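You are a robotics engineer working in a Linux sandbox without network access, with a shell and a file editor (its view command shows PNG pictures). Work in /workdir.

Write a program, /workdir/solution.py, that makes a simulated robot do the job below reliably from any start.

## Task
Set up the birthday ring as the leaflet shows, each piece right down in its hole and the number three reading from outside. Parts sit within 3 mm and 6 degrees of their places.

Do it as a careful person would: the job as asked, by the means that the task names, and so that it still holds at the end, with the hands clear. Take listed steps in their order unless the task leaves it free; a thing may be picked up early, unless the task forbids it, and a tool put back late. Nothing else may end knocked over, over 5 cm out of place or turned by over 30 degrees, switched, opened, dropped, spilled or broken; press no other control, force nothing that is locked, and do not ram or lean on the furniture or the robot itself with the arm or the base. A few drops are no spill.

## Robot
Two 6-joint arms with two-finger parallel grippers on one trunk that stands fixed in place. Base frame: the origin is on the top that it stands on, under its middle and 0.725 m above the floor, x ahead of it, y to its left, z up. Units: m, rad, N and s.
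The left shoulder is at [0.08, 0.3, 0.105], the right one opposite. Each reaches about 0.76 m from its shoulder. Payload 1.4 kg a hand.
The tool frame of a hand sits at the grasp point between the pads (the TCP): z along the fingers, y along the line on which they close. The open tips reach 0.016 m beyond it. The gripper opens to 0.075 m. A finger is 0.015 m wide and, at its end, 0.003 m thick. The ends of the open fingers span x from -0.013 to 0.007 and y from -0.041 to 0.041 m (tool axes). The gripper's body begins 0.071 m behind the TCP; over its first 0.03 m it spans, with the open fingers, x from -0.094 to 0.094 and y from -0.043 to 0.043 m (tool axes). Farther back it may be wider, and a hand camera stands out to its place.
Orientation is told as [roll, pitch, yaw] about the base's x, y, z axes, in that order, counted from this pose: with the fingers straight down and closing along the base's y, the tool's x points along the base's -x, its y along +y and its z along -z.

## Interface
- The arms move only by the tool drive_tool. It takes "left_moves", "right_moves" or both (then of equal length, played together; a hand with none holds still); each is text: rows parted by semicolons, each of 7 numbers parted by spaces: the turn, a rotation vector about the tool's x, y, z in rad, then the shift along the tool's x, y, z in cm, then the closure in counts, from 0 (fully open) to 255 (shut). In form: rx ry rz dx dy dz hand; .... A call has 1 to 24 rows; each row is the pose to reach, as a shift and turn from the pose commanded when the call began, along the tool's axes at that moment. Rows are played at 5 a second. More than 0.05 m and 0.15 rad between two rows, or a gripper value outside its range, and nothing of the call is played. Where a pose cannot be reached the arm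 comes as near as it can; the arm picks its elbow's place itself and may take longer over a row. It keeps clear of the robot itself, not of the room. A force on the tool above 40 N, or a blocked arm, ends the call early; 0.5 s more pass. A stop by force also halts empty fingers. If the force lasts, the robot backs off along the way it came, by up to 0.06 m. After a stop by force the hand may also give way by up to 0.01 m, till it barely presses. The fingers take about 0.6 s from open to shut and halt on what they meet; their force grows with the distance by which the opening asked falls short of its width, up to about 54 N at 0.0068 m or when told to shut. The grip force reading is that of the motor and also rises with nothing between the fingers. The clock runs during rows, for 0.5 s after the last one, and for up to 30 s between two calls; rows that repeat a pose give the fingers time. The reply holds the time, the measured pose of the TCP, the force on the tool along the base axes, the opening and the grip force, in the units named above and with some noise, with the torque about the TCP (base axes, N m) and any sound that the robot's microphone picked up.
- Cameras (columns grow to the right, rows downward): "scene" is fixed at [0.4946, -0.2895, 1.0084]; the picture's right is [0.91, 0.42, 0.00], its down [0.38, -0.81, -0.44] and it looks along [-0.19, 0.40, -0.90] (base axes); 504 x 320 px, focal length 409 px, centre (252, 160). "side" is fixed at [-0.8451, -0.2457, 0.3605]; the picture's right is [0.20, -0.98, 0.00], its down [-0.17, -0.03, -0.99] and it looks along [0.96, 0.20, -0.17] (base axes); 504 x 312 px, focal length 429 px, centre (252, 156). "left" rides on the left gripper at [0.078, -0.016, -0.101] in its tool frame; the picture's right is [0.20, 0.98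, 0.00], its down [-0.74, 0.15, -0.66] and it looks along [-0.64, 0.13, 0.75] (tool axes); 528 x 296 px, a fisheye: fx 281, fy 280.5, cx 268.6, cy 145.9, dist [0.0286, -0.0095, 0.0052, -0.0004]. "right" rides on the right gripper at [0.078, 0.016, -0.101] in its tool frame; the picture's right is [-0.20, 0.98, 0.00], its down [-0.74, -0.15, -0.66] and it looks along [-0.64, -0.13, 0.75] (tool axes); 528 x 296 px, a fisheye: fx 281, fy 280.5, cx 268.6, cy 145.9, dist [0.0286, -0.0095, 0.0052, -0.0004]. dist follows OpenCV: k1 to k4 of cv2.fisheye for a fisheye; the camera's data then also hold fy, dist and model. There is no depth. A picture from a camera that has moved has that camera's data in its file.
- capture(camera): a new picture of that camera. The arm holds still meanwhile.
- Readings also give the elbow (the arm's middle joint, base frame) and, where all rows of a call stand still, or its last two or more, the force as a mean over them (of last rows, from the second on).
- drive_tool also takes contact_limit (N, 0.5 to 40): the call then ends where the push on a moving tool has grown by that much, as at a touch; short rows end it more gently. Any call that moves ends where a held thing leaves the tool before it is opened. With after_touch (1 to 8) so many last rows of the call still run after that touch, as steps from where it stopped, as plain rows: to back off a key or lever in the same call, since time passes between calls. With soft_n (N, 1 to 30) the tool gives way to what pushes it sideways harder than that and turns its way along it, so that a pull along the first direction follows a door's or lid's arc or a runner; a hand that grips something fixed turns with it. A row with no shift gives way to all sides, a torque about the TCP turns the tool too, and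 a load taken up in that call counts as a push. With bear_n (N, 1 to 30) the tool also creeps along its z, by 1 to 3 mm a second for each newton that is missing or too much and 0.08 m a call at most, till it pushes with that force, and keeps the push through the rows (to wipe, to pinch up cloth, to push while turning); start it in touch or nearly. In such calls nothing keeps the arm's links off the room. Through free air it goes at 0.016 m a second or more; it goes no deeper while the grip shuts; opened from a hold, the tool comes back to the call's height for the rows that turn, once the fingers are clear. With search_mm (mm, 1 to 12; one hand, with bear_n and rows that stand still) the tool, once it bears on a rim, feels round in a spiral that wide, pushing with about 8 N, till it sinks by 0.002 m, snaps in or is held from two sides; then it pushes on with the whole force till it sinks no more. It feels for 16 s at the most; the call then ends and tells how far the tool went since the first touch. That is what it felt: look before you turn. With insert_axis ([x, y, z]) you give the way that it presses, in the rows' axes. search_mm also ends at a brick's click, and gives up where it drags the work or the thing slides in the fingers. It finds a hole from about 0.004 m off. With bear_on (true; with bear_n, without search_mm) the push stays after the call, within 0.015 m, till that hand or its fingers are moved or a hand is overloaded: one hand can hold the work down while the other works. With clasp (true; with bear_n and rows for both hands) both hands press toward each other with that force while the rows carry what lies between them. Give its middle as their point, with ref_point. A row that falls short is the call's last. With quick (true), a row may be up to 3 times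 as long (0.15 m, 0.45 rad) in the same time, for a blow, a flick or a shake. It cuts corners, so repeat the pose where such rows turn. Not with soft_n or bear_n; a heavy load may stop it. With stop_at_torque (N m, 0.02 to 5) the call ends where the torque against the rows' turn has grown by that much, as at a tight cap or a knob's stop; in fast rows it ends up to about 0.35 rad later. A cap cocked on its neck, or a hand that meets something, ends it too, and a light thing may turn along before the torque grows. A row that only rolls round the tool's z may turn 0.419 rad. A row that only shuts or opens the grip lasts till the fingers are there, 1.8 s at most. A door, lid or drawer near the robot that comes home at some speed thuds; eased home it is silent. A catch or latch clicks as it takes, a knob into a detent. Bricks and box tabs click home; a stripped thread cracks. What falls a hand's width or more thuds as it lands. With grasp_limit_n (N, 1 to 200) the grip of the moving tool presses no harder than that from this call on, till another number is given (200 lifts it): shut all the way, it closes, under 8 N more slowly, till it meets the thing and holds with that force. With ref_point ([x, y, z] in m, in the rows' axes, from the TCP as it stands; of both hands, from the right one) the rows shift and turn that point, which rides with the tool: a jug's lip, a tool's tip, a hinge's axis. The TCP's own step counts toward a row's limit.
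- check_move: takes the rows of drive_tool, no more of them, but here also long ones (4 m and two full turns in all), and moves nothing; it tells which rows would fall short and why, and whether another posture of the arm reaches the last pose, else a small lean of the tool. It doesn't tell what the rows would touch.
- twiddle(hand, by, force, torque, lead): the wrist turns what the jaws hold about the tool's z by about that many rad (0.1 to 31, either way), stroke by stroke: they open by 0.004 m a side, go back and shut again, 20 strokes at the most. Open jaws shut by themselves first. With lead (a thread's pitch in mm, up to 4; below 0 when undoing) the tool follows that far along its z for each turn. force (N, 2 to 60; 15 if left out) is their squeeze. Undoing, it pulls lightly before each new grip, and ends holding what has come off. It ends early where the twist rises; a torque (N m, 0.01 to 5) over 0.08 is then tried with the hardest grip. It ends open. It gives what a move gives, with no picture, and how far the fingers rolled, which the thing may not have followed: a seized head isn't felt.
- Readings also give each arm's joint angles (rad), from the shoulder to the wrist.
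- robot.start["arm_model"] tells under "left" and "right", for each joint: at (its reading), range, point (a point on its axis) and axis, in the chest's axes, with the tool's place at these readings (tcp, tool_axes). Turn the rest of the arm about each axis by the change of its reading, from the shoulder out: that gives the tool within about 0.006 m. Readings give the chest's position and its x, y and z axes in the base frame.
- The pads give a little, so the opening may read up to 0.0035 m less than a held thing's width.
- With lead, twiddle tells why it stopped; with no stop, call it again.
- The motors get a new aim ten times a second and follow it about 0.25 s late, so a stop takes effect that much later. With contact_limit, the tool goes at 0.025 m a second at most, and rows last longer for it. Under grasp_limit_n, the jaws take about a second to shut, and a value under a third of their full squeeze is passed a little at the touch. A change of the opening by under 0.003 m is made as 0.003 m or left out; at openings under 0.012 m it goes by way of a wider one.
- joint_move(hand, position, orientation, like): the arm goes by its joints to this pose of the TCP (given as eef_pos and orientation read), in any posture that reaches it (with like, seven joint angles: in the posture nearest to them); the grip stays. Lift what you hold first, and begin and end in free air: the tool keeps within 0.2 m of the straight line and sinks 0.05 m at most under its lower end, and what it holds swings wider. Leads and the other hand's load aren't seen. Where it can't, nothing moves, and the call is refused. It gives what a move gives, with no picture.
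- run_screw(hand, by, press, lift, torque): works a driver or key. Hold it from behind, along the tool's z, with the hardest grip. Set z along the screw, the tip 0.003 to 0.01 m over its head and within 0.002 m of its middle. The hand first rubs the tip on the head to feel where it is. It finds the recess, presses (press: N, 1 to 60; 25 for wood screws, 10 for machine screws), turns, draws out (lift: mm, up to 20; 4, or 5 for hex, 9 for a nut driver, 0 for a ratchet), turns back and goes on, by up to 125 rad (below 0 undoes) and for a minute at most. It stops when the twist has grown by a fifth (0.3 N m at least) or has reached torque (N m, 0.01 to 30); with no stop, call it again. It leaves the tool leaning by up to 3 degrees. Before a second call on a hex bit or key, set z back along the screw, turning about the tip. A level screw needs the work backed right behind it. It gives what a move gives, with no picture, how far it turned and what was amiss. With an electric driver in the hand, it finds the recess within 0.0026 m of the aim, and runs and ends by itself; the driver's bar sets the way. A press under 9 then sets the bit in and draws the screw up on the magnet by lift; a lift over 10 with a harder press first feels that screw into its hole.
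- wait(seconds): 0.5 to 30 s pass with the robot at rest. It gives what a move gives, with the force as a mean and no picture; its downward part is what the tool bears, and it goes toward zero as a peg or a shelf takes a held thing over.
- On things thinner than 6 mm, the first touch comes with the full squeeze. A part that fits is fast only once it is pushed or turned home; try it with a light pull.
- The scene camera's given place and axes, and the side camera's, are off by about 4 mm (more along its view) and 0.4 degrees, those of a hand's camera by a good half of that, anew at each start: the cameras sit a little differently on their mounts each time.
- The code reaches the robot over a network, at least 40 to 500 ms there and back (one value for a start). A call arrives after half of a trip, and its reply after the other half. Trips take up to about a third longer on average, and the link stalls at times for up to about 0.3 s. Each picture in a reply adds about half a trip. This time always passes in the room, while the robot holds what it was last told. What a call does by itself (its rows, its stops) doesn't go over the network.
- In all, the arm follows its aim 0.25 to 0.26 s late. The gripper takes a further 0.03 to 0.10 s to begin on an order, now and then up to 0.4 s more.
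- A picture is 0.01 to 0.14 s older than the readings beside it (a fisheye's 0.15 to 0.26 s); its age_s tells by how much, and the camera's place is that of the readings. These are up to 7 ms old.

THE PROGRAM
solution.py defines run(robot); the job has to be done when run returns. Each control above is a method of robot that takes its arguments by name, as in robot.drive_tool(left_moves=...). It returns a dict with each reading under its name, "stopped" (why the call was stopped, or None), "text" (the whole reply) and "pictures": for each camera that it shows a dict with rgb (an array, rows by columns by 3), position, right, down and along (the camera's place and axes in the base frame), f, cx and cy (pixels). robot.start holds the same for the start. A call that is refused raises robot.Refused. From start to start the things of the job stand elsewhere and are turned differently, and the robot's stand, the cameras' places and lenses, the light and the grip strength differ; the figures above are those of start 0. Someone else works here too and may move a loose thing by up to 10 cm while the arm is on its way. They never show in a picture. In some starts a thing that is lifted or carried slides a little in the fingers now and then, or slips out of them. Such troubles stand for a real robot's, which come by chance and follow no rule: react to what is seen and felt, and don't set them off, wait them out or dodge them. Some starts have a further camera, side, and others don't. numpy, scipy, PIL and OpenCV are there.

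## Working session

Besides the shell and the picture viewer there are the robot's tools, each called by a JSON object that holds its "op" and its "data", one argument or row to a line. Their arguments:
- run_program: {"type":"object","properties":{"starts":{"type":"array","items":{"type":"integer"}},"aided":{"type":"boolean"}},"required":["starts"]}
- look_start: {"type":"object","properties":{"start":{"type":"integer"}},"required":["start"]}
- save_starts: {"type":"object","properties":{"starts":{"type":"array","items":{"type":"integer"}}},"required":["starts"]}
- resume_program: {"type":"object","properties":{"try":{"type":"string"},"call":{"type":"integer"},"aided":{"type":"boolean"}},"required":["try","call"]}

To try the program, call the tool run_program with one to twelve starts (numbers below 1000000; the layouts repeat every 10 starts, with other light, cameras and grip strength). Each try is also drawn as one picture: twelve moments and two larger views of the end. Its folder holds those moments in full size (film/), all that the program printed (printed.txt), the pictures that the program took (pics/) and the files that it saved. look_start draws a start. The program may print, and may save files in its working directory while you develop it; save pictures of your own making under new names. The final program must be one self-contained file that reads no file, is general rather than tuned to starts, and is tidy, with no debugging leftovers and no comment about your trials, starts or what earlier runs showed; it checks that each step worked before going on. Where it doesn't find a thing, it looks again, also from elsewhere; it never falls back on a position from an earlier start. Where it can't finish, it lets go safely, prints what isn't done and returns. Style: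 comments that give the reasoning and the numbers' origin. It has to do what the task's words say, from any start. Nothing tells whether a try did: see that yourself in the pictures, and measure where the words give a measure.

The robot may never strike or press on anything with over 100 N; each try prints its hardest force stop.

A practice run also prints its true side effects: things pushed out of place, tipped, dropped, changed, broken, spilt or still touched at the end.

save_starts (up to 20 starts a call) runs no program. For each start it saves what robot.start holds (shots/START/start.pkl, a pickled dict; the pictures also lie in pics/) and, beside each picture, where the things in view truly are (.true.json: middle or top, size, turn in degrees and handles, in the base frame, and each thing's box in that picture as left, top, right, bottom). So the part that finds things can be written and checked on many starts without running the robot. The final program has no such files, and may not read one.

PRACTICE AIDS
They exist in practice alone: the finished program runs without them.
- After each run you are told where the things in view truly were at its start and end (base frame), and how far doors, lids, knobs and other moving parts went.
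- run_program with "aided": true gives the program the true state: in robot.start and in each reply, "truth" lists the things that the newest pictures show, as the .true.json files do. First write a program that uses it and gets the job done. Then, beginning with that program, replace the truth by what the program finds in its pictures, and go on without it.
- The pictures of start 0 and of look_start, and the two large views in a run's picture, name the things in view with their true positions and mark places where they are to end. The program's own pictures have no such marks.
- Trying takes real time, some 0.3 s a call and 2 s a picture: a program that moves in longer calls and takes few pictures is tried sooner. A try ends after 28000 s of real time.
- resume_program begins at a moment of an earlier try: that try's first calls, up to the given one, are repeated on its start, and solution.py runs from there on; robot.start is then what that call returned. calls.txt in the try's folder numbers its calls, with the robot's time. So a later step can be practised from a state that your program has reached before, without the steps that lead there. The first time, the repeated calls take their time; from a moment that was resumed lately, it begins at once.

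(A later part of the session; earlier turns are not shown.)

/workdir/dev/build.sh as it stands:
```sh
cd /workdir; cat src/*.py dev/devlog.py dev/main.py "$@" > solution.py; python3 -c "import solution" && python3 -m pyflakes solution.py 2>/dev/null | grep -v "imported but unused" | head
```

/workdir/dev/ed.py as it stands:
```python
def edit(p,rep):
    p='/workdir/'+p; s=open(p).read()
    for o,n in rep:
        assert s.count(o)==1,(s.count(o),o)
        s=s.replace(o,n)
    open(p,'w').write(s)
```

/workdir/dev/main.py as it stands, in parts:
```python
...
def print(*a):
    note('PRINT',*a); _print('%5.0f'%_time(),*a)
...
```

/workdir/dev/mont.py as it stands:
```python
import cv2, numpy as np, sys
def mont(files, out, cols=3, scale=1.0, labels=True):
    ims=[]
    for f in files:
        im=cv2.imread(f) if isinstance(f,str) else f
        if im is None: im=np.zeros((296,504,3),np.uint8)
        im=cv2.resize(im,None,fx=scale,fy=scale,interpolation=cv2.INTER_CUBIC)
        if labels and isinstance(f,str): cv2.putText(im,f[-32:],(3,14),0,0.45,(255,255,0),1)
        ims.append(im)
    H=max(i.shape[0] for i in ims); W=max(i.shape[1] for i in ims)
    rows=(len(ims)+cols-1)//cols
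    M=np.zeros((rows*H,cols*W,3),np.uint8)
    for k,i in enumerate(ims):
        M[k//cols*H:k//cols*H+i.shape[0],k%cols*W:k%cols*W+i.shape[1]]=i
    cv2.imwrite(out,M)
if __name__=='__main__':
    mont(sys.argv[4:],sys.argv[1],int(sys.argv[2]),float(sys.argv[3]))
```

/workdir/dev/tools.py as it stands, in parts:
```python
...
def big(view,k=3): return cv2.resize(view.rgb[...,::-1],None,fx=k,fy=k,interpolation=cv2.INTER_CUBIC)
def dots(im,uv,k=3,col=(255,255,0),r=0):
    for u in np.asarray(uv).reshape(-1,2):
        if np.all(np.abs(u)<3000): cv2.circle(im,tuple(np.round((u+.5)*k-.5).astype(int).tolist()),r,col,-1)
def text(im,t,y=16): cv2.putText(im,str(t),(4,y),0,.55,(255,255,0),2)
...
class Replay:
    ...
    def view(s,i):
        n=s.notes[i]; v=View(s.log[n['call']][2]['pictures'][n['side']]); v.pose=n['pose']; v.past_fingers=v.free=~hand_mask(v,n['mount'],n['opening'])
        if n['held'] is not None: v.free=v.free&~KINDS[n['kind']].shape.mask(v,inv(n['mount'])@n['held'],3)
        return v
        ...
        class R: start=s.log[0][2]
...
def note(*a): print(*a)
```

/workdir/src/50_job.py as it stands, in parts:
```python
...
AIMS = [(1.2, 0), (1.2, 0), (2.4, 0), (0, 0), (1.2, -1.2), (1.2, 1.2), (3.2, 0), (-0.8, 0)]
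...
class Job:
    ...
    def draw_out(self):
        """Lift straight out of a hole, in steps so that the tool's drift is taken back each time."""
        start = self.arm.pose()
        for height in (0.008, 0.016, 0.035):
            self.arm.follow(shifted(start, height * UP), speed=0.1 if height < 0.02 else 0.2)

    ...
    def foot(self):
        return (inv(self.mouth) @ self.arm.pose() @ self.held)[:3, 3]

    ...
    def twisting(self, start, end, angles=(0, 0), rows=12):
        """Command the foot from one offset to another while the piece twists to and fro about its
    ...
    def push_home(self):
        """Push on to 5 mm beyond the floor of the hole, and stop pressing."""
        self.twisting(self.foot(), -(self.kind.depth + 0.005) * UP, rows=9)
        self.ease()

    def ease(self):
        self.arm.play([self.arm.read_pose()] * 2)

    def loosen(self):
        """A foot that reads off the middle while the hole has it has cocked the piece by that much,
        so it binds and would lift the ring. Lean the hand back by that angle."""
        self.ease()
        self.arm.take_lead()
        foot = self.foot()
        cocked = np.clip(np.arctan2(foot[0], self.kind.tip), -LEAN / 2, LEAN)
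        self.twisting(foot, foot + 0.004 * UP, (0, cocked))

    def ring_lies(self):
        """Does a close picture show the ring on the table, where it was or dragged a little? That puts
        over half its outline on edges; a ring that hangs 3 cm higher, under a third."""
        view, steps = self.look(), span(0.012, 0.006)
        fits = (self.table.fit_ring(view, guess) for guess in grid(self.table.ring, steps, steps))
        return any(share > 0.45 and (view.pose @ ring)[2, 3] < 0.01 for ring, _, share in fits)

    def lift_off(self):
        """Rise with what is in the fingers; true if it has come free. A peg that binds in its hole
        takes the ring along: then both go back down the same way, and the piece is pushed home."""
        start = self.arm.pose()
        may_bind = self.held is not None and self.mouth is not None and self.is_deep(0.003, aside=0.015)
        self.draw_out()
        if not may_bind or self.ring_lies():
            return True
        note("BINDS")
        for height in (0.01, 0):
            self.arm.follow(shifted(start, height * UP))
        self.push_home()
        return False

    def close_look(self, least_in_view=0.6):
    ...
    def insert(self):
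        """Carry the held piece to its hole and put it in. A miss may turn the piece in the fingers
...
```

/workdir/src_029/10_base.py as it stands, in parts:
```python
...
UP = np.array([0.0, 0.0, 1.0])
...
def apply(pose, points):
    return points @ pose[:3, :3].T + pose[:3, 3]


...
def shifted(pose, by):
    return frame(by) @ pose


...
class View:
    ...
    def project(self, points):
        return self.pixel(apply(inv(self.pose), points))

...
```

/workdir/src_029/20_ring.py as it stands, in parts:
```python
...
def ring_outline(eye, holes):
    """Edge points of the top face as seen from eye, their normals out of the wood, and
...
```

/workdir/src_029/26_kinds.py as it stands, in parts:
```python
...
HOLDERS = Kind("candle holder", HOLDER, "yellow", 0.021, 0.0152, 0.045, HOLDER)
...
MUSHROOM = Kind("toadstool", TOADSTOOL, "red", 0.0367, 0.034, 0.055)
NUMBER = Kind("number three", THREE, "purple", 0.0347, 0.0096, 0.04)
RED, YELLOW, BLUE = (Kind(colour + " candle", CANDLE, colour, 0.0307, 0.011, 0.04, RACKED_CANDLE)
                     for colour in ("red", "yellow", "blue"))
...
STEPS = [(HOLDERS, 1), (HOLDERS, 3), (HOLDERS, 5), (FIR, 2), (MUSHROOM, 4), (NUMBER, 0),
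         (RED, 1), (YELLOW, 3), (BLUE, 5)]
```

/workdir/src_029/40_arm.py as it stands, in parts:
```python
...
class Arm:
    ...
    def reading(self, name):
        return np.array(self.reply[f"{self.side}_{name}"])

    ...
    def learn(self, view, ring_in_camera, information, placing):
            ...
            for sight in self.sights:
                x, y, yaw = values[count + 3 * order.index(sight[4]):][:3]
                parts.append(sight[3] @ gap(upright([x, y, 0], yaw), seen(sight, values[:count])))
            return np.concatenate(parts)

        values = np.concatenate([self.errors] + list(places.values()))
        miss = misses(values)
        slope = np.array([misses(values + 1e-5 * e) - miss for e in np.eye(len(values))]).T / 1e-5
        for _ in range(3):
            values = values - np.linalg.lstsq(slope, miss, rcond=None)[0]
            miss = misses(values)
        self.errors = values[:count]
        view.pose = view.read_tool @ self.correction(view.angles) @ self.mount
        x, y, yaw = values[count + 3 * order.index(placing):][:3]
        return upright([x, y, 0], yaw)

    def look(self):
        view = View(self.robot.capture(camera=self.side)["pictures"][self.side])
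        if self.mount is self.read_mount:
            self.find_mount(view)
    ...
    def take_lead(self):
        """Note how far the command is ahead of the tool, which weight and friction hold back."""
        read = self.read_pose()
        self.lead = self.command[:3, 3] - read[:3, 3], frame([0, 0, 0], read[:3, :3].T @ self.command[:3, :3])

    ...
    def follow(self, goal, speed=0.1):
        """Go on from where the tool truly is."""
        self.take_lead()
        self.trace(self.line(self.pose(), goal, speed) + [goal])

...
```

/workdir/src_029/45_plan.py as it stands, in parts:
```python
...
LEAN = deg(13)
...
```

{"op": "run_program", "data": {
  "starts": [76,72,204,63]
}}

```text
start 76: the program ran to its end; ended at 1179 s after 589 calls; force stops 1, the hardest at 44 N; side effects: none; picture: runs/032_start76/film.png
truly, at the start (base frame, m): birthday ring middle [0.293, 0.098, 0.01], turned -140.0 degrees; candle holder middle [0.464, 0.347, 0.02], turned -36.0 degrees; red birthday candle middle [0.466, 0.212, 0.051], turned -36.0 degrees; candle holder middle [0.432, 0.303, 0.02], turned -36.0 degrees; yellow birthday candle middle [0.529, 0.3, 0.051], turned -36.0 degrees; candle holder middle [0.401, 0.259, 0.02], turned -36.0 degrees; blue birthday candle middle [0.498, 0.256, 0.051], turned -36.0 degrees; wooden number three middle [0.099, -0.089, 0.043], turned -138.0 degrees; wooden fir tree middle [0.14, -0.051, 0.04], turned -138.0 degrees; wooden toadstool middle [0.06, -0.124, 0.037], turned -138.0 degrees; candle tray middle [0.465, 0.279, 0.009], turned -126.0 degrees; figure tray middle [0.1, -0.087, 0.009], turned -138.0 degrees; birthday ring leaflet middle [0.563, -0.09, 0.133], turned -131.0 degrees
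truly, at the end (base frame, m): birthday ring middle [0.294, 0.112, 0.01], turned -142.0 degrees; candle holder middle [0.346, 0.046, 0.02], turned -84.0 degrees; red birthday candle middle [0.466, 0.212, 0.051], turned -36.0 degrees; candle holder middle [0.433, 0.303, 0.02], turned -36.0 degrees; yellow birthday candle middle [0.529, 0.3, 0.051], turned -36.0 degrees; candle holder middle [0.401, 0.259, 0.02], turned -36.0 degrees; blue birthday candle middle [0.498, 0.256, 0.051], turned -36.0 degrees; wooden number three middle [0.303, 0.088, 0.007], turned 143.0 degrees; wooden fir tree middle [0.14, -0.052, 0.04], turned -137.0 degrees; wooden toadstool middle [0.378, 0.125, 0.037], turned -64.0 degrees; candle tray middle [0.465, 0.279, 0.009], turned -126.0 degrees; figure tray middle [0.101, -0.088, 0.009], turned -137.0 degrees; birthday ring leaflet middle [0.563, -0.09, 0.133], turned -131.0 degrees
  587 Trouble: the arm was stopped: stopped in row 9 (left hand): the force on the tool passed its limit at 44 N (the readings are from after the stop); the commanded pose is now the measured one
  729 Trouble: the number three has turned in the fingers and is put down to be taken anew
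  862 Trouble: no number three is to be seen
  965 Trouble: no number three is to be seen
 1067 Trouble: no number three is to be seen
 1167 Trouble: no number three is to be seen
 1167 Giving up: 6 attempts have failed
 1178 Not done (hole 0 is the front one): number three in hole 0, yellow candle in hole 3

start 72: the program ran to its end; ended at 991 s after 583 calls; force stops 0; side effects: none; picture: runs/032_start72/film.png
truly, at the start (base frame, m): birthday ring middle [0.257, 0.083, 0.01], turned -135.0 degrees; candle holder middle [0.461, 0.359, 0.02], turned -31.0 degrees; red birthday candle middle [0.474, 0.225, 0.051], turned -31.0 degrees; candle holder middle [0.433, 0.313, 0.02], turned -31.0 degrees; yellow birthday candle middle [0.529, 0.318, 0.051], turned -31.0 degrees; candle holder middle [0.405, 0.266, 0.02], turned -31.0 degrees; blue birthday candle middle [0.502, 0.272, 0.051], turned -31.0 degrees; wooden number three middle [0.108, -0.087, 0.043], turned -134.0 degrees; wooden fir tree middle [0.147, -0.047, 0.04], turned -134.0 degrees; wooden toadstool middle [0.071, -0.125, 0.037], turned -134.0 degrees; candle tray middle [0.467, 0.292, 0.009], turned -121.0 degrees; figure tray middle [0.109, -0.086, 0.009], turned -134.0 degrees; birthday ring leaflet middle [0.57, -0.084, 0.133], turned -130.0 degrees
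truly, at the end (base frame, m): birthday ring middle [0.263, 0.087, 0.01], turned -130.0 degrees; candle holder middle [0.461, 0.359, 0.02], turned -31.0 degrees; red birthday candle middle [0.474, 0.225, 0.051], turned -31.0 degrees; candle holder middle [0.433, 0.313, 0.02], turned -31.0 degrees; yellow birthday candle middle [0.529, 0.318, 0.051], turned -31.0 degrees; candle holder middle [0.329, 0.032, 0.02], turned -71.0 degrees; blue birthday candle middle [0.502, 0.272, 0.051], turned -31.0 degrees; wooden number three middle [0.141, 0.129, 0.007], turned -13.0 degrees; wooden fir tree middle [0.146, -0.048, 0.04], turned -134.0 degrees; wooden toadstool middle [0.343, 0.116, 0.037], turned -59.0 degrees; figure tray middle [0.109, -0.087, 0.009], turned -134.0 degrees; candle tray middle [0.467, 0.292, 0.009], turned -121.0 degrees; birthday ring leaflet middle [0.57, -0.084, 0.133], turned -130.0 degrees
  592 Trouble: the number three is not in its hole
  669 Trouble: no number three is to be seen
  747 Trouble: no number three is to be seen
  825 Trouble: no number three is to be seen
  903 Trouble: no number three is to be seen
  982 Trouble: no number three is to be seen
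  982 Giving up: 6 attempts have failed
  991 Not done (hole 0 is the front one): number three in hole 0, yellow candle in hole 3

start 204: the program ran to its end; ended at 906 s after 569 calls; force stops 1, the hardest at 45 N; side effects: none; picture: runs/032_start204/film.png
truly, at the start (base frame, m): birthday ring middle [0.276, -0.212, 0.01], turned -90.0 degrees; candle holder middle [0.23, 0.15, 0.02], turned 1.0 degrees; red birthday candle middle [0.313, 0.044, 0.051], turned 1.0 degrees; candle holder middle [0.232, 0.096, 0.02], turned 1.0 degrees; yellow birthday candle middle [0.31, 0.152, 0.051], turned 1.0 degrees; candle holder middle [0.233, 0.042, 0.02], turned 1.0 degrees; blue birthday candle middle [0.311, 0.098, 0.051], turned 1.0 degrees; wooden number three middle [0.289, -0.443, 0.043], turned -87.0 degrees; wooden fir tree middle [0.286, -0.387, 0.04], turned -87.0 degrees; wooden toadstool middle [0.292, -0.495, 0.037], turned -87.0 degrees; figure tray middle [0.289, -0.441, 0.009], turned -87.0 degrees; birthday ring leaflet middle [0.607, -0.171, 0.133], turned -91.0 degrees; candle tray middle [0.272, 0.097, 0.009], turned -89.0 degrees
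truly, at the end (base frame, m): birthday ring middle [0.273, -0.215, 0.01], turned -90.0 degrees; candle holder middle [0.232, 0.152, 0.02], turned 1.0 degrees; red birthday candle middle [0.314, 0.045, 0.051], turned 1.0 degrees; candle holder middle [0.233, 0.098, 0.02], turned 1.0 degrees; yellow birthday candle middle [0.358, -0.216, 0.056], turned -45.0 degrees; candle holder middle [0.359, -0.216, 0.02], turned -43.0 degrees; blue birthday candle middle [0.313, 0.099, 0.051], turned 1.0 degrees; wooden number three middle [0.188, -0.216, 0.043], turned -89.0 degrees; wooden fir tree middle [0.288, -0.388, 0.04], turned -86.0 degrees; wooden toadstool middle [0.317, -0.142, 0.037], turned -18.0 degrees; figure tray middle [0.291, -0.442, 0.009], turned -86.0 degrees; candle tray middle [0.273, 0.098, 0.009], turned -89.0 degrees; birthday ring leaflet middle [0.607, -0.171, 0.133], turned -91.0 degrees
  650 Trouble: the arm was stopped: stopped in row 8 (right hand): the force on the tool passed its limit at 45 N (the readings are from after the stop); the commanded pose is now the measured one
  906 The birthday ring is set up.

start 63: the program ran to its end; ended at 1337 s after 691 calls; force stops 0; side effects: none; picture: runs/032_start63/film.png
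truly, at the start (base frame, m): birthday ring middle [0.287, 0.081, 0.01], turned -133.0 degrees; candle holder middle [0.482, 0.351, 0.02], turned -51.0 degrees; red birthday candle middle [0.448, 0.221, 0.051], turned -51.0 degrees; candle holder middle [0.44, 0.317, 0.02], turned -51.0 degrees; yellow birthday candle middle [0.533, 0.288, 0.051], turned -51.0 degrees; candle holder middle [0.398, 0.283, 0.02], turned -51.0 degrees; blue birthday candle middle [0.491, 0.254, 0.051], turned -51.0 degrees; wooden number three middle [0.11, -0.083, 0.043], turned -128.0 degrees; wooden fir tree middle [0.144, -0.039, 0.04], turned -128.0 degrees; wooden toadstool middle [0.078, -0.124, 0.037], turned -128.0 degrees; candle tray middle [0.465, 0.286, 0.009], turned -141.0 degrees; figure tray middle [0.111, -0.081, 0.009], turned -128.0 degrees; birthday ring leaflet middle [0.56, -0.089, 0.133], turned -132.0 degrees
truly, at the end (base frame, m): birthday ring middle [0.286, 0.096, 0.01], turned -135.0 degrees; candle holder middle [0.482, 0.351, 0.02], turned -51.0 degrees; red birthday candle middle [0.448, 0.221, 0.051], turned -51.0 degrees; candle holder middle [0.347, 0.036, 0.02], turned -91.0 degrees; yellow birthday candle middle [0.533, 0.288, 0.051], turned -51.0 degrees; candle holder middle [0.398, 0.283, 0.02], turned -51.0 degrees; blue birthday candle middle [0.491, 0.254, 0.051], turned -51.0 degrees; wooden number three middle [0.171, 0.158, 0.007], turned -42.0 degrees; wooden fir tree middle [0.144, -0.04, 0.04], turned -127.0 degrees; wooden toadstool middle [0.368, 0.118, 0.037], turned -71.0 degrees; figure tray middle [0.111, -0.083, 0.009], turned -127.0 degrees; candle tray middle [0.465, 0.286, 0.009], turned -141.0 degrees; birthday ring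 leaflet middle [0.56, -0.089, 0.133], turned -132.0 degrees
  867 Trouble: the number three is not in its hole
  988 Trouble: no number three is to be seen
 1066 Trouble: no number three is to be seen
 1170 Trouble: no number three is to be seen
 1248 Trouble: no number three is to be seen
 1326 Trouble: no number three is to be seen
 1326 Giving up: 6 attempts have failed
 1337 Not done (hole 0 is the front one): number three in hole 0, yellow candle in hole 3
```

```bash
cd /workdir && cp final_029.py solution.py; for s in 76 72 63 204; do echo == $s; grep -c pullout runs/032_start$s/notes.txt; awk '/pick number three/{f=1} f' runs/032_start$s/notes.txt | grep -v " alt \| pic \| steer \| pick \| mouth " | awk '/no number three/{exit} {print}' | tail -n 42 | cut -c1-110; done
```

```text
== 76
9
  515  twisted [ -1.    1.3 -15.3] [ 0.6 -0.9 13.5]
  517 seat number three 0.92 [ 0.   0.8 -1. ] [ 2.8 -0.7  2.7]
  517 pullout number three
  532 ring 0.97 [ 0.6 -3.3 -2. ] [-0.4 -0.6  0.2]
  532 held 0.84 [ 0.1 -0.2 -0.2] [-0.2  0.4  0.3] 9.5
  532 place plan 4.3528 [-103.  -179.5   15.4    2.5]
  545 held 0.87 [ 0.1  0.3 -0.1] [ 0.2  0.2 -0.3] 9.5
  556  pressed [ 1.9  2.1 -1.5]
  559  twisted [-1.5 -0.1 -5.5] [0.8 0.9 2.6]
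  563  twisted [ -1.    1.  -10.4] [-4.9  1.  -2.5]
  566  twisted [ -1.6   1.5 -15.9] [-1.1  0.8 12.1]
  567 seat number three 0.92 [ 0.2  0.5 -0.9] [ 2.7 -0.9  2.4]
  567 pullout number three
  572  twisted [  3.2   5.4 -12.5] [-1.5 -0.4 -4.5]
  579 BINDS
  587 PRINT Trouble: the arm was stopped: stopped in row 9 (left hand): the force on the tool passed its limit
  602 ring 0.96 [ 7.7 -9.3 -1.8] [-0.6 -0.4  0.5]
  602 held 0.9 [-5.5 -0.1 -0.2] [-0.1 13.   2.1] 9.9
  602 place plan 52.8318 [ -81.  -177.8   28.6   15.6]
  614 held 0.86 [ 0.6  0.4 -0.3] [ 0.5 -0.6  0.3] 9.9
  625  pressed [ 2.9  0.1 -2.2]
  628  twisted [-2.3  0.4 -4.8] [ 3.5 -1.3  1.2]
  631  twisted [-1.5  0.5 -9.6] [ 3.1 -2.5  3.1]
  634  twisted [ -5.2   1.8 -12.9] [ 1.3  3.7 20.5]
  635 seat number three 0.82 [ 0.9 -0.2  4.1] [-0.8 -0.7 23.5]
  635 pullout number three
  650 ring 0.97 [ 0.6 -4.4 -1.3] [-0.5 -0.3 -0.2]
  650 held 0.82 [-4.7 -0.   1.7] [ 0.2  1.4 -0.4] 9.9
  650 place plan 52.8254 [ -81.8 -177.9   29.4   16.4]
  663 held 0.81 [ 0.2  0.3 -0.2] [ 0.4 -0.3 -0.2] 9.9
  678  pressed [ 1.2  0.2 -1.7]
  682  twisted [-2.5 -0.1 -3.9] [ 3.8 -0.1  1.3]
  685  twisted [-1.4  0.5 -8. ] [ 2.7 -2.2  0.8]
  688  twisted [ -4.4   1.3 -14.4] [ 0.9  1.2 16.6]
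  689 seat number three 0.9 [-1.  -0.6  2.1] [-0.  -0.1 23. ]
  689 pullout number three
  695  twisted [ -4.    3.9 -15.5] [-4.8 -1.8  0.6]
  709 ring 0.96 [ 2.9 -4.3 -0.9] [-0.5 -0.3 -1.4]
  709 held 0.77 [-7.5 -0.1  1.9] [-0.4  6.2 -1.8] 9.9
  709 place plan 52.4648 [ -77.4 -180.    35.3   22.3]
  722  planted [  0.9   0.  -14.2] [-0.4  0.   1.8]
  729 PRINT Trouble: the number three has turned in the fingers and is put down to be taken anew
== 72
10
  445 held 0.77 [0.  0.1 0. ] [-0.1  0.2  0. ] 9.9
  452  pressed [ 0.9 -0.  -1.6]
  455  twisted [-1.8 -0.1 -4.2] [-0.2  4.6  1.8]
  458  twisted [ -0.8   0.1 -10. ] [ 1.6 -3.2  1.5]
  461  twisted [ -1.4   0.3 -14.9] [ 0.3 -1.  20.9]
  462 seat number three 0.89 [-0.6  0.   0.6] [0.1 0.4 0.5]
  462 pullout number three
  466  twisted [ -1.3  -0.2 -10.8] [ 1.3 -2.6 -1.5]
  478 ring 0.83 [ 2.  -4.  -0.6] [-1.  -0.1  0.4]
  478 held 0.91 [-0.8 -0.   0.2] [-0.   0.9 -0.1] 9.9
  478 place plan 2.8945 [-84.4  -1.   17.8  30.7]
  490 held 0.88 [ 0.1  0.1 -0.2] [ 0.   0.3 -0.3] 9.9
  498  pressed [ 2.1  0.1 -2.8]
  501  twisted [ 2.1  0.5 -3.4] [ 2.9 -1.9  5.6]
  504  twisted [ 2.8  0.8 -9.9] [ 2.9 -1.2  0.9]
  506  twisted [  2.3   0.9 -14.6] [-0.7 -0.7 19. ]
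  507 seat number three 0.92 [-0.6 -0.1  0.4] [0.2 1.  1.8]
  507 pullout number three
  519 ring 0.85 [ 0.9 -2.5  0.1] [-0.5 -0.5 -0.2]
  519 held 0.91 [-1.3 -0.   0.5] [0.3 0.6 0.5] 9.9
  519 place plan 2.9057 [-84.7 179.1  18.7   5.7]
  530 held 0.75 [-0.1 -0.1  0.1] [-0.2  0.2  0.2] 9.9
  538  pressed [ 1.5  0.3 -1.3]
  542  twisted [-0.7  0.2 -2.3] [-0.1 -1.3 13. ]
  544  twisted [-1.9  0.  -4.4] [ 1.5 -3.2  7.3]
  548  twisted [ -1.7   0.  -10.2] [-1.3 -0.7  0.3]
  550  twisted [ -2.7   0.5 -15.2] [ 0.9  0.9 18. ]
  551 seat number three 0.92 [-0.4  0.3  0.4] [ 0.5  1.3 -0.1]
  551 pullout number three
  556  twisted [ -1.9   0.7 -11.1] [-4.5  0.1 -2.8]
  561 BINDS
  568  twisted [-20.9  -2.4 -11.2] [-4.3 -3.4 23.1]
  573 seat number three 0.1 [-0.3 -0.4 -6.8] [ 1.8 -1.3 -3.5]
  581 ring 0.72 [ 7.2 -8.2 -0.6] [-0.7 -0.1  2.2]
  586 ring 0.76 [0.5 2.  0.3] [ 0.1  0.  -0.4]
  586 seat number three 0.16 [ 0.2 -0.6 -2.7] [-0.9  2.6 89. ]
  592 ring 0.72 [-0.1  1.1 -0. ] [0.4 0.2 0. ]
  592 seat number three 0.17 [-0.2 -0.3 -2.4] [-0.7 -2.   5.7]
  592 PRINT Trouble: the number three is not in its hole
  641 short ["left hand out of reach, approached as far as the arm can: row 22 (row 22: the arm would meet the
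  642 short ["left hand out of reach, approached as far as the arm can: row 1 (row 1: the arm would meet the r
  643 short ["left hand out of reach, approached as far as the arm can: row 1 (row 1: the arm would meet the r
== 63
11
  696 held 0.86 [ 1.3  0.5 -1.6] [ 1.1 -0.3 -0.1] 9.6
  707  pressed [ 1.6 -0.8 -0.6]
  710  twisted [-0.4 -0.2 -4.4] [-1.6 -0.1  0.5]
  714  twisted [ -0.8   1.1 -10.1] [ 3.9 -2.8  1. ]
  716  twisted [ -0.6   1.5 -15.4] [ 2.  -1.2 14.5]
  718 seat number three 0.94 [-0.2  0.4 -1. ] [1.9 0.5 6.3]
  718 pullout number three
  723  twisted [ -0.3   1.7 -10.4] [ 2.5 -1.7  0.2]
  736 ring 0.91 [-0.7 -4.7 -0.3] [-0.3 -0.1 -0.7]
  736 held 0.73 [-1.1 -0.5  1.3] [-1.1  0.8  0.2] 9.6
  736 place plan 3.7971 [ -96.5 -178.4   14.4    1.4]
  750 held 0.85 [ 2.5  0.3 -1.2] [-0.1 -1.   0. ] 9.6
  760  pressed [ 1.4 -0.1 -2.2]
  763  twisted [-1.1 -0.4 -5.3] [1.7 1.2 2.2]
  766  twisted [ -0.4   0.3 -10.2] [-5.   2.4 -1.3]
  769  twisted [ -0.6   0.3 -15.8] [-1.  -1.4 16.1]
  770 seat number three 0.92 [-0.5 -0.4 -1. ] [0.1 1.6 1.9]
  770 pullout number three
  784 ring 0.91 [ 1.4 -3.7 -1.2] [-0.3 -0.4  0.2]
  784 held 0.67 [ 0.1 -0.1 -0.2] [ 0.   0.1 -0.1] 9.6
  784 place plan 3.8165 [ -96.3 -178.4   13.4    0.5]
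  796 held 0.83 [0.1 0.1 0. ] [-0.  0. -0.] 9.6
  806  pressed [ 1.6  2.5 -1.5]
  809  twisted [ 0.6  1.5 -1.9] [-2.6  1.  13.7]
  812  twisted [-3.2 -0.8 -5.5] [ 2.6 -1.1  2.2]
  816  twisted [ -2.2   0.2 -10. ] [-4.5  1.3 -1.9]
  818  twisted [ -2.1   0.4 -16. ] [-0.6 -0.3 19.3]
  820 seat number three 0.9 [ 0.2  0.5 -1.6] [ 3.  -0.8  3.5]
  820 pullout number three
  825  twisted [  1.8   2.1 -12.3] [-3.   0.6 -3.8]
  831 BINDS
  839  twisted [ -4.6   1.5 -12.9] [-0.1  0.7 24.1]
  846 seat number three 0.14 [-0.5  0.  -2.4] [ 0.  -0.4  2.5]
  852 ring 0.77 [12.7 -8.4 -1.3] [-0.4 -0.4  1.1]
  859 ring 0.86 [0.7 2.3 0.8] [ 0.  -0.1 -0.3]
  859 seat number three 0.27 [ 0.4 -0.2 -2.9] [-0.2 -1.5  4.8]
  867 ring 0.77 [0.1 0.3 0.4] [0.  0.2 0. ]
  867 seat number three 0.15 [-0.2 -0.1 -2.6] [ 0.2 -1.4  8.5]
  867 PRINT Trouble: the number three is not in its hole
  911 short ["left hand out of reach, approached as far as the arm can: row 19 (row 19: the arm would meet the
  912 short ["left hand out of reach, approached as far as the arm can: row 1 (row 1: the arm would meet the r
  913 short ["left hand out of reach, approached as far as the arm can: row 1 (row 1: the arm would meet the r
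== 204
13
  697 seat number three 0.94 [-0.1 -0.2 -0.4] [-0.2  1.  26.4]
  702 ring 0.75 [-1.4  0.4 -0.8] [-0.3 -0.1 -0. ]
  702 seat number three 0.95 [-0.   0.4 -1.8] [-0.   0.9 26.4]
  729  twisted [  0.6  -0.2 -16.2] [-0.9  0.9 14.1]
  742 ring 0.88 [-0.4  1.4  0.3] [-0.  -0.1 -0.4]
  742 seat number three 0.95 [-0.1  0.6 -0.7] [0.3 0.3 0.6]
  752 plan 2.0 [ 0. 25.]
  775 ring 0.96 [ 0.5 -0.4 -0.4] [-0.2 -0.3 -0.1]
  775 held 0.9 [ 1.2 -0.3  0.9] [-0.2 -0.5  0. ] 11.4
  775 place plan 0.0 [   0.  -179.7   23.3   10.3]
  784 held 0.79 [ 1.6 -0.1 -1.3] [-0.3 -0.2  0. ] 11.4
  792  pressed [ 2.3 -1.1 -0.7]
  796  twisted [ 1.3 -1.1 -1.8] [-5.7 -1.6  6.9]
  798  twisted [-3.   0.8 -4.3] [-6.9 -1.1 -1.2]
  802  twisted [-0.7  0.7 -8.4] [5.4 1.2 1.8]
  804  twisted [ -0.8   0.6 -24.8] [ 0.   1.5 10.4]
  805 pullout yellow candle
  817 ring 0.94 [2.5 0.6 2.6] [-0.4 -1.7  0.5]
  817 held 0.9 [-1.2  0.   0.8] [ 0.  -0.1  0. ] 11.4
  817 place plan 0.0 [   0.  -179.6   22.9    9.9]
  826 held 0.79 [ 1.3 -0.1 -1. ] [-0.2 -0.2  0. ] 11.4
  834  pressed [ 0.1  0.1 -1.7]
  837  twisted [-2.2  0.9 -5. ] [-5.8 -1.6 -1.7]
  840  twisted [ -0.4   0.6 -10.4] [ 4.7  0.8 -0.2]
  843  twisted [ -0.5   0.7 -25.3] [-1.1 -0.5 10.5]
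  844 pullout yellow candle
  848  twisted [ -1.7  -1.1 -24.5] [ 3.7 -0.1  6. ]
  860 ring 0.95 [3.  1.  2.2] [-0.3 -1.5  0.1]
  860 held 0.94 [-1.2  0.   0.8] [ 0.  -0.2  0. ] 11.4
  860 place plan 0.0 [  -0.  -179.6   22.5    9.5]
  869 held 0.8 [ 1.1 -0.  -0.8] [-0.1 -0.1  0. ] 11.4
  880  pressed [ 1.7 -0.5 -0.8]
  883  twisted [-3.1  0.6 -3.1] [0.9 0.5 2.3]
  886  twisted [-1.5  1.  -8.7] [5.7 2.1 0.8]
  888  twisted [ -1.8   0.8 -25.4] [0.9 1.8 8.2]
  895 seat yellow candle 0.84 [ 0.4  0.2 -4.1] [-0.7 -2.8  0. ]
  900 ring 0.85 [1.6 1.7 2.3] [-0.5 -1.7  0.4]
  900 seat toadstool 0.94 [ 0.3 -0.1 -0.7] [ 0.4 -0.8  0. ]
  900 seat number three 0.97 [-0.   0.4 -0.3] [0.3 0.2 0.8]
  900 seat yellow candle 0.84 [-0.3 -0.  -2.3] [ 0.4  0.6 -0. ]
  900 final [np.float64(0.0), np.float64(0.13), np.float64(0.0)]
  906 PRINT The birthday ring is set up.
```

```bash
cd /workdir && python3 - <<'E'
import sys,re; sys.path.insert(0,'dev')
from tools import *
ims=[]
for s in (76,72,63,204):
    run=f'032_start{s}'; R=Replay(run); L=open(f'runs/{run}/notes.txt').read().split('\n')
    for k,l in enumerate(L):
        if 'BINDS' in l:
            i=int(L[k-1].split()[2]); print(s,L[k-3:k+3])
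            for j in (i-1,i,i+1):
                im=big(R.view(j),1); text(im,f"{s} {j} {R.notes[j]['tag']}")
                if j==i:
                    v=R.view(j); dots(im,v.project(apply(R.notes[j]['ring'],ring_outline(np.array([0,0,.2]),range(6))[0])),1)
                ims.append(im)
            c=R.notes[i]['call']; sd=R.notes[i]['side']
            for q in range(c-6,c+5):
                n,kw,r=R.log[q]
                if sd+'_eef_pos' in r: print(q,n,r['time'],np.array(r[sd+'_eef_pos'])*1e3,r[sd+'_ft_force'],r[sd+'_wrist_torque'])
mont(ims,'v/a.png',3)
E
```

```text
76 ['  567 pullout number three', '  572  twisted [  3.2   5.4 -12.5] [-1.5 -0.4 -4.5]', '  579 pic 63 ring_lies call 317', '  579 BINDS', '  587 PRINT Trouble: the arm was stopped: stopped in row 9 (left hand): the force on the tool passed its limit at 44 N (the readings are from after the stop); the commanded pose is now the measured one', '  594 pic 64 ring_lies call 325']
311 drive_tool 569.0 [236.1 163.4  61. ] [4.4, -1.3, 1.8] [-0.02, 0.04, -0.04]
312 drive_tool 572.5 [241.3 172.3  62.7] [-1.5, -0.4, -4.5] [0.22, -0.19, 0.05]
313 drive_tool 573.9 [240.9 172.4  62.1] [3.6, -1.2, -1.4] [0.09, -0.06, -0.04]
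314 drive_tool 575.5 [241.2 172.9  68.6] [0.6, -0.8, -4.9] [0.0, -0.1, -0.01]
315 drive_tool 577.0 [240.4 174.5  78.6] [1.8, -0.3, -6.9] [0.08, 0.05, 0.02]
316 drive_tool 578.7 [236.5 176.4  96.1] [1.0, 0.5, -7.3] [0.15, 0.2, -0.01]
318 drive_tool 582.4 [244.4 170.5  76.3] [-0.5, 0.9, 1.9] [0.11, 0.04, 0.03]
319 drive_tool 584.4 [239.7 172.2  67.9] [-2.2, 0.4, 28.8] [0.12, 0.05, 0.05]
320 drive_tool 587.1 [236.8 166.9  72.1] [-0.1, 1.2, 17.5] [-0.01, 0.08, -0.04]
321 drive_tool 588.4 [236.7 167.   72.1] [-1.1, 2.0, 17.2] [-0.01, 0.05, -0.02]
72 ['  209 seat toadstool 0.87 [-0.1  0.1  2.8] [ 3.1 -2.9  0. ]', '  209 pullout toadstool', '  214 pic 33 ring_lies call 154', '  214 BINDS', '  221  twisted [ 1.4  1.  -8. ] [-3.7  3.5 28.4]', '  226 pic 34 close_look call 162']
148 drive_tool 208.8 [345.  108.8  58.6] [-1.3, 0.4, 2.8] [-0.05, -0.21, -0.01]
150 drive_tool 210.1 [345.  108.7  58.8] [-0.3, 0.1, -0.1] [-0.02, -0.18, 0.01]
151 drive_tool 211.3 [345.9 108.3  63.1] [0.9, -0.1, -5.8] [-0.07, -0.16, 0.02]
152 drive_tool 212.7 [345.6 109.1  74.9] [0.7, -0.5, -6.8] [-0.01, -0.12, 0.01]
153 drive_tool 214.0 [346.6 109.1  93.8] [0.9, 1.4, -7.7] [0.05, -0.24, 0.01]
155 drive_tool 216.6 [341.5 110.9  73.5] [0.5, -1.7, 0.5] [0.09, 0.04, 0.03]
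156 drive_tool 218.2 [345.  109.6  67.4] [-0.7, 1.1, 23.3] [-0.05, 0.2, -0.02]
157 drive_tool 220.7 [344.8 110.6  62.3] [-3.7, 3.5, 28.4] [-0.23, -0.03, -0.11]
158 drive_tool 221.8 [346.5 109.2  68.2] [-3.9, 1.9, 13.0] [-0.13, -0.03, 0.03]
72 ['  551 pullout number three', '  556  twisted [ -1.9   0.7 -11.1] [-4.5  0.1 -2.8]', '  561 pic 74 ring_lies call 363', '  561 BINDS', '  568  twisted [-20.9  -2.4 -11.2] [-4.3 -3.4 23.1]', '  573 pic 75 close_look call 371']
357 drive_tool 552.7 [205.9 141.4  55.2] [-0.6, 2.5, 0.8] [-0.05, -0.01, 0.0]
358 drive_tool 555.8 [208.9 145.3  57.7] [-4.5, 0.1, -2.8] [0.15, -0.21, -0.03]
359 drive_tool 556.8 [208.8 145.3  57.6] [-0.7, -0.2, 0.6] [0.14, -0.1, -0.01]
360 drive_tool 558.1 [208.6 144.6  63.8] [-0.1, 0.2, -5.3] [-0.01, -0.02, -0.06]
361 drive_tool 559.5 [209.2 145.4  73.4] [0.1, 0.5, -6.0] [0.01, 0.04, -0.04]
362 drive_tool 561.0 [204.8 149.8  91.6] [0.2, -0.4, -8.4] [0.16, 0.24, -0.02]
364 drive_tool 563.9 [212.4 143.1  71. ] [3.3, -2.1, 2.1] [0.07, 0.06, 0.04]
365 drive_tool 565.3 [207.1 142.8  63.5] [0.6, 0.7, 24.6] [0.0, -0.09, 0.0]
366 drive_tool 567.8 [198.6 130.   57.6] [-4.3, -3.4, 23.1] [-0.05, -0.15, -0.04]
367 drive_tool 568.8 [197.4 126.9  59.6] [-3.6, 1.1, 7.9] [0.0, -0.14, 0.05]
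63 ['  820 pullout number three', '  825  twisted [  1.8   2.1 -12.3] [-3.   0.6 -3.8]', '  831 pic 90 ring_lies call 455', '  831 BINDS', '  839  twisted [ -4.6   1.5 -12.9] [-0.1  0.7 24.1]', '  846 pic 91 close_look call 463']
449 drive_tool 821.7 [237.5 142.3  55.9] [2.8, -2.9, 0.7] [0.01, 0.0, 0.04]
450 drive_tool 825.0 [241.4 147.1  58.4] [-3.0, 0.6, -3.8] [0.14, -0.12, -0.04]
451 drive_tool 826.3 [241.2 148.1  57.7] [4.3, -1.7, -0.9] [0.08, -0.09, -0.01]
452 drive_tool 827.8 [241.4 148.   63.9] [0.4, -0.6, -6.4] [0.06, -0.07, -0.01]
453 drive_tool 829.5 [240.9 148.9  74.1] [0.6, -0.5, -5.7] [0.07, 0.0, -0.01]
454 drive_tool 830.9 [236.4 151.4  91.3] [2.1, 0.8, -8.3] [0.18, 0.22, -0.09]
456 drive_tool 834.3 [245.2 145.8  71.6] [-0.6, -1.5, 1.3] [0.07, 0.08, 0.01]
457 drive_tool 836.1 [240.6 146.9  64.8] [-0.7, -0.6, 23.8] [0.2, 0.01, -0.03]
458 drive_tool 839.0 [235.9 142.   57.9] [-0.1, 0.7, 24.1] [-0.01, 0.08, -0.08]
459 drive_tool 840.2 [236.7 140.9  61.6] [-1.5, 0.4, 11.6] [-0.06, 0.03, 0.05]
204 ['  633 pullout number three', '  638  twisted [  1.2   0.2 -12.7] [-0.5 -0.9 -2.5]', '  643 pic 84 ring_lies call 409', '  643 BINDS', '  650 PRINT Trouble: the arm was stopped: stopped in row 8 (right hand): the force on the tool passed its limit at 45 N (the readings are from after the stop); the commanded pose is now the measured one', '  655 pic 85 ring_lies call 417']
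403 drive_tool 635.0 [ 191.  -214.4   57.1] [-1.2, -2.9, 5.7] [0.07, 0.02, -0.01]
404 drive_tool 638.1 [ 188.8 -210.8   58.9] [-0.5, -0.9, -2.5] [0.23, 0.06, -0.01]
405 drive_tool 639.1 [ 189.3 -211.2   58.7] [0.8, 1.6, 2.6] [0.12, 0.14, 0.0]
406 drive_tool 640.4 [ 189.2 -211.    64.5] [-1.1, 1.0, -5.4] [0.05, 0.05, -0.04]
407 drive_tool 641.9 [ 187.3 -210.5   74.6] [-1.1, -0.7, -6.0] [0.02, 0.17, 0.0]
408 drive_tool 643.3 [ 185.5 -213.6   92.8] [-1.2, 2.0, -7.6] [0.01, 0.26, -0.05]
410 drive_tool 646.2 [ 193.9 -209.    71.8] [0.7, -0.8, 2.2] [0.02, 0.08, 0.01]
411 drive_tool 647.7 [ 191.4 -213.8   65.9] [0.4, 2.3, 34.0] [-0.17, -0.08, -0.01]
412 drive_tool 649.9 [ 194.8 -215.1   68.5] [0.0, 0.1, 12.6] [-0.08, 0.02, -0.05]
413 drive_tool 650.9 [ 194.8 -215.2   68.6] [-0.8, -1.0, 12.3] [-0.05, -0.03, -0.01]
```

View /workdir/v/a.png

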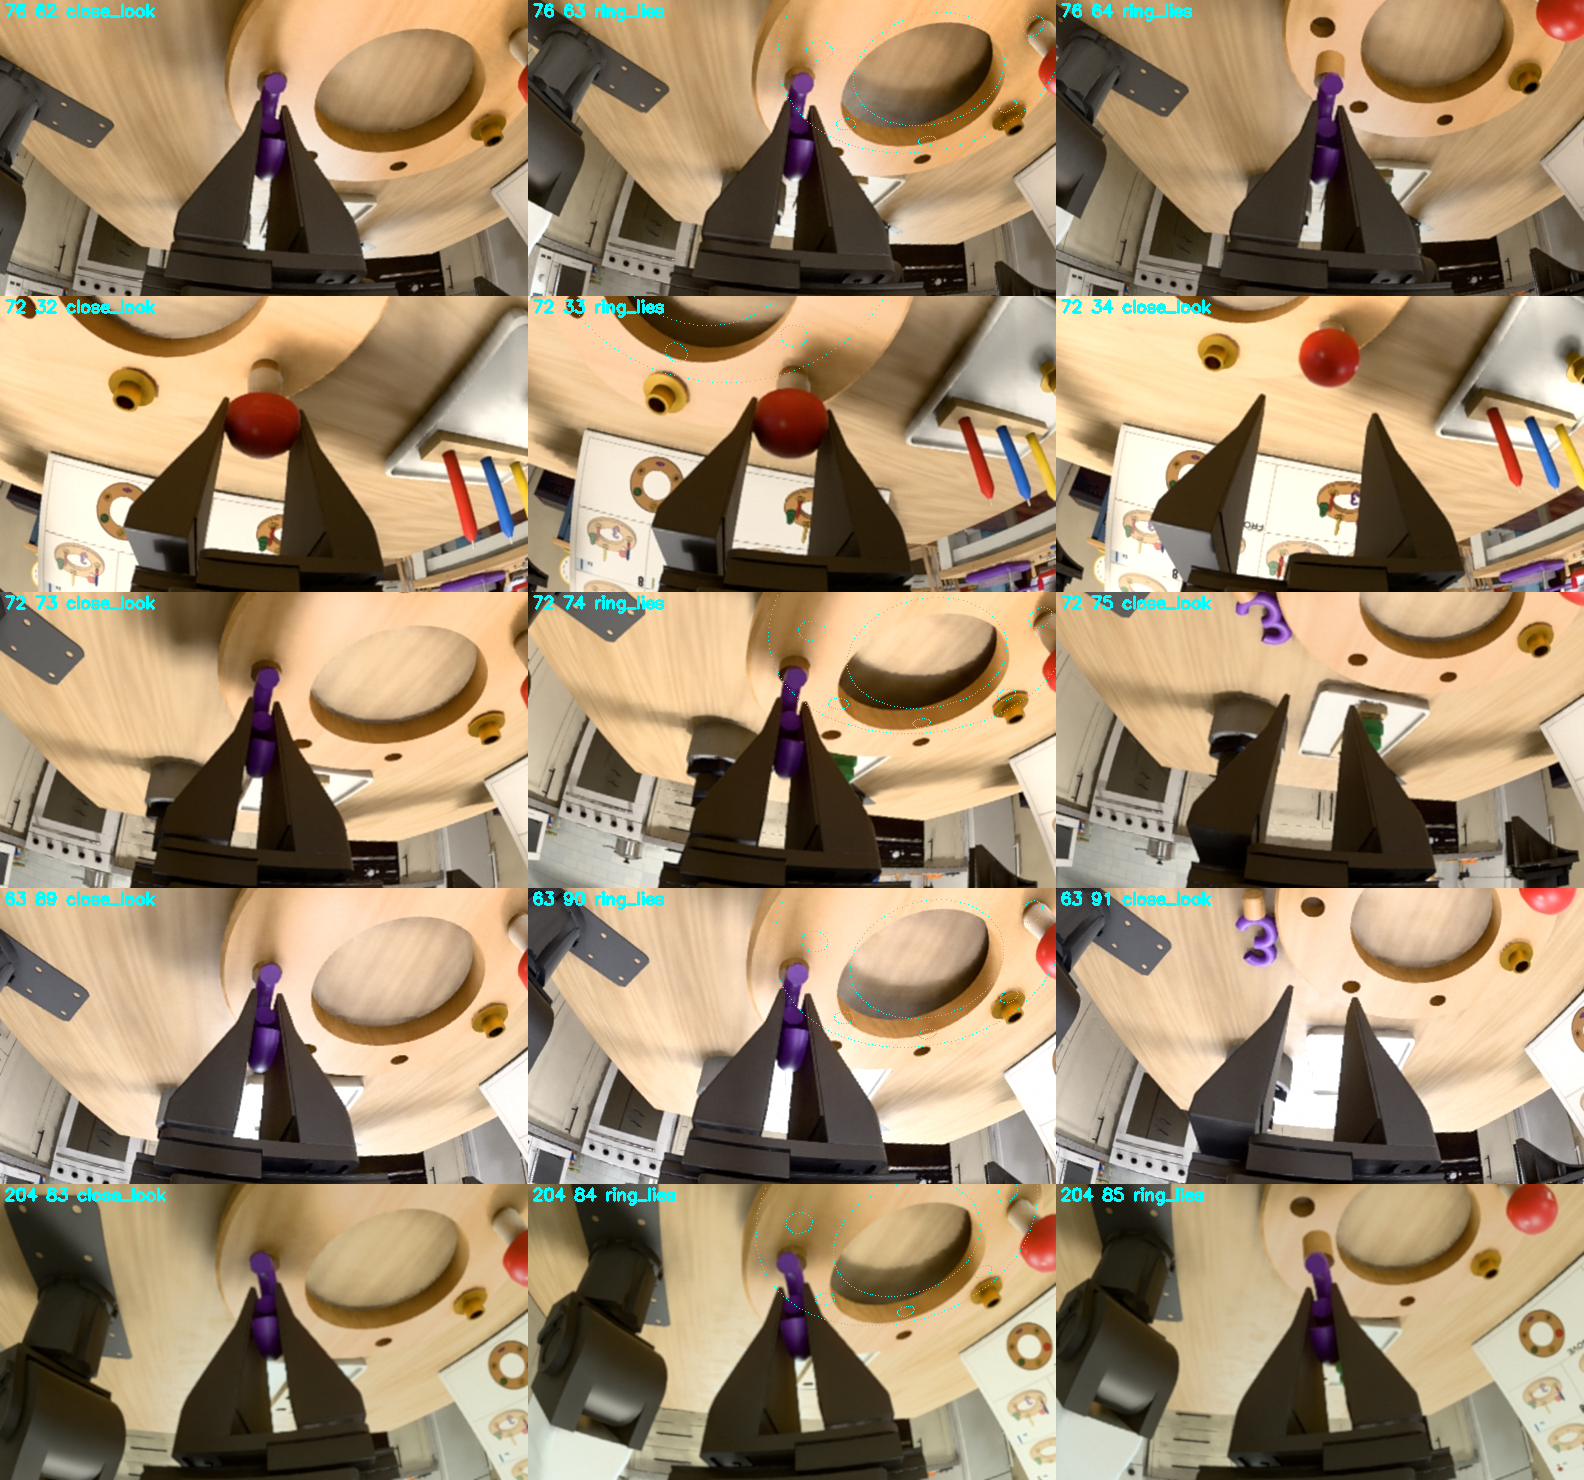

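```bash
cd /workdir && python3 - <<'E'
import sys; sys.path.insert(0,'dev')
from ed import edit
edit('src/50_job.py',[
("""        takes the ring along: then both go back down the same way, and the piece is pushed home.\"\"\"
""","""        takes the ring along. Back on the table the ring mostly slides off it, so the way down ends
        short of pressing. A piece that stays fast three times is left in its hole.\"\"\"
"""),
("""        self.draw_out()
        if not may_bind or self.ring_lies():
            return True
        note("BINDS")
        for height in (0.01, 0):
            self.arm.follow(shifted(start, height * UP))
        self.push_home()
        return False
""","""        for _ in range(3):
            self.draw_out()
            if not may_bind or self.ring_lies():
                return True
            note("BINDS")
            for height in (0.012, 0.004):
                self.arm.follow(shifted(start, height * UP))
            note("lowered", self.foot() * 1e3, self.arm.reading("ft_force"))
            self.ease()
        return False
"""),
("""        so it binds and would lift the ring. Lean the hand back by that angle.\"\"\"
""","""        so it binds and would lift the ring. Lean the hand back by that angle, and twist it out.\"\"\"
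"""),
("""        self.twisting(foot, foot + 0.004 * UP, (0, cocked))
""","""        self.twisting(foot, foot + 0.004 * UP, (0, cocked))
        self.twisting(foot + 0.004 * UP, np.r_[foot[:2], 0.006], (cocked, cocked), rows=20)
"""),
])
E
cat > dev/hook7.py <<'E'

# test: seated pieces are pulled out again, every other time in the old way, which binds more often
STEPS[:]=[(HOLDERS,3),(MUSHROOM,4),(NUMBER,0),(YELLOW,3)]
AIMS[:]=[(1.2,0)]*14
_J7=Job
class Job(_J7):
    def insert(self):
        if getattr(self,'last',None)!=(self.kind,self.hole): self.todo=10 if self.kind is NUMBER else 2
        self.last=(self.kind,self.hole)
        _J7.insert(self)
    def is_down(self):
        went=_J7.is_down(self)
        if went and self.todo:
            self.todo-=1; note('pullout',self.kind.name); return False
        return went
    def loosen(self):
        if self.todo%2==0 or self.kind is not NUMBER:
            note('way new'); return _J7.loosen(self)
        note('way old')
        self.ease(); self.arm.take_lead(); foot=self.foot()
        self.twisting(foot, foot + 0.004 * UP, (0, np.clip(np.arctan2(foot[0], self.kind.tip), -LEAN / 2, LEAN)))
E
sh dev/build.sh dev/hook7.py
```

```text
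(no output)
```

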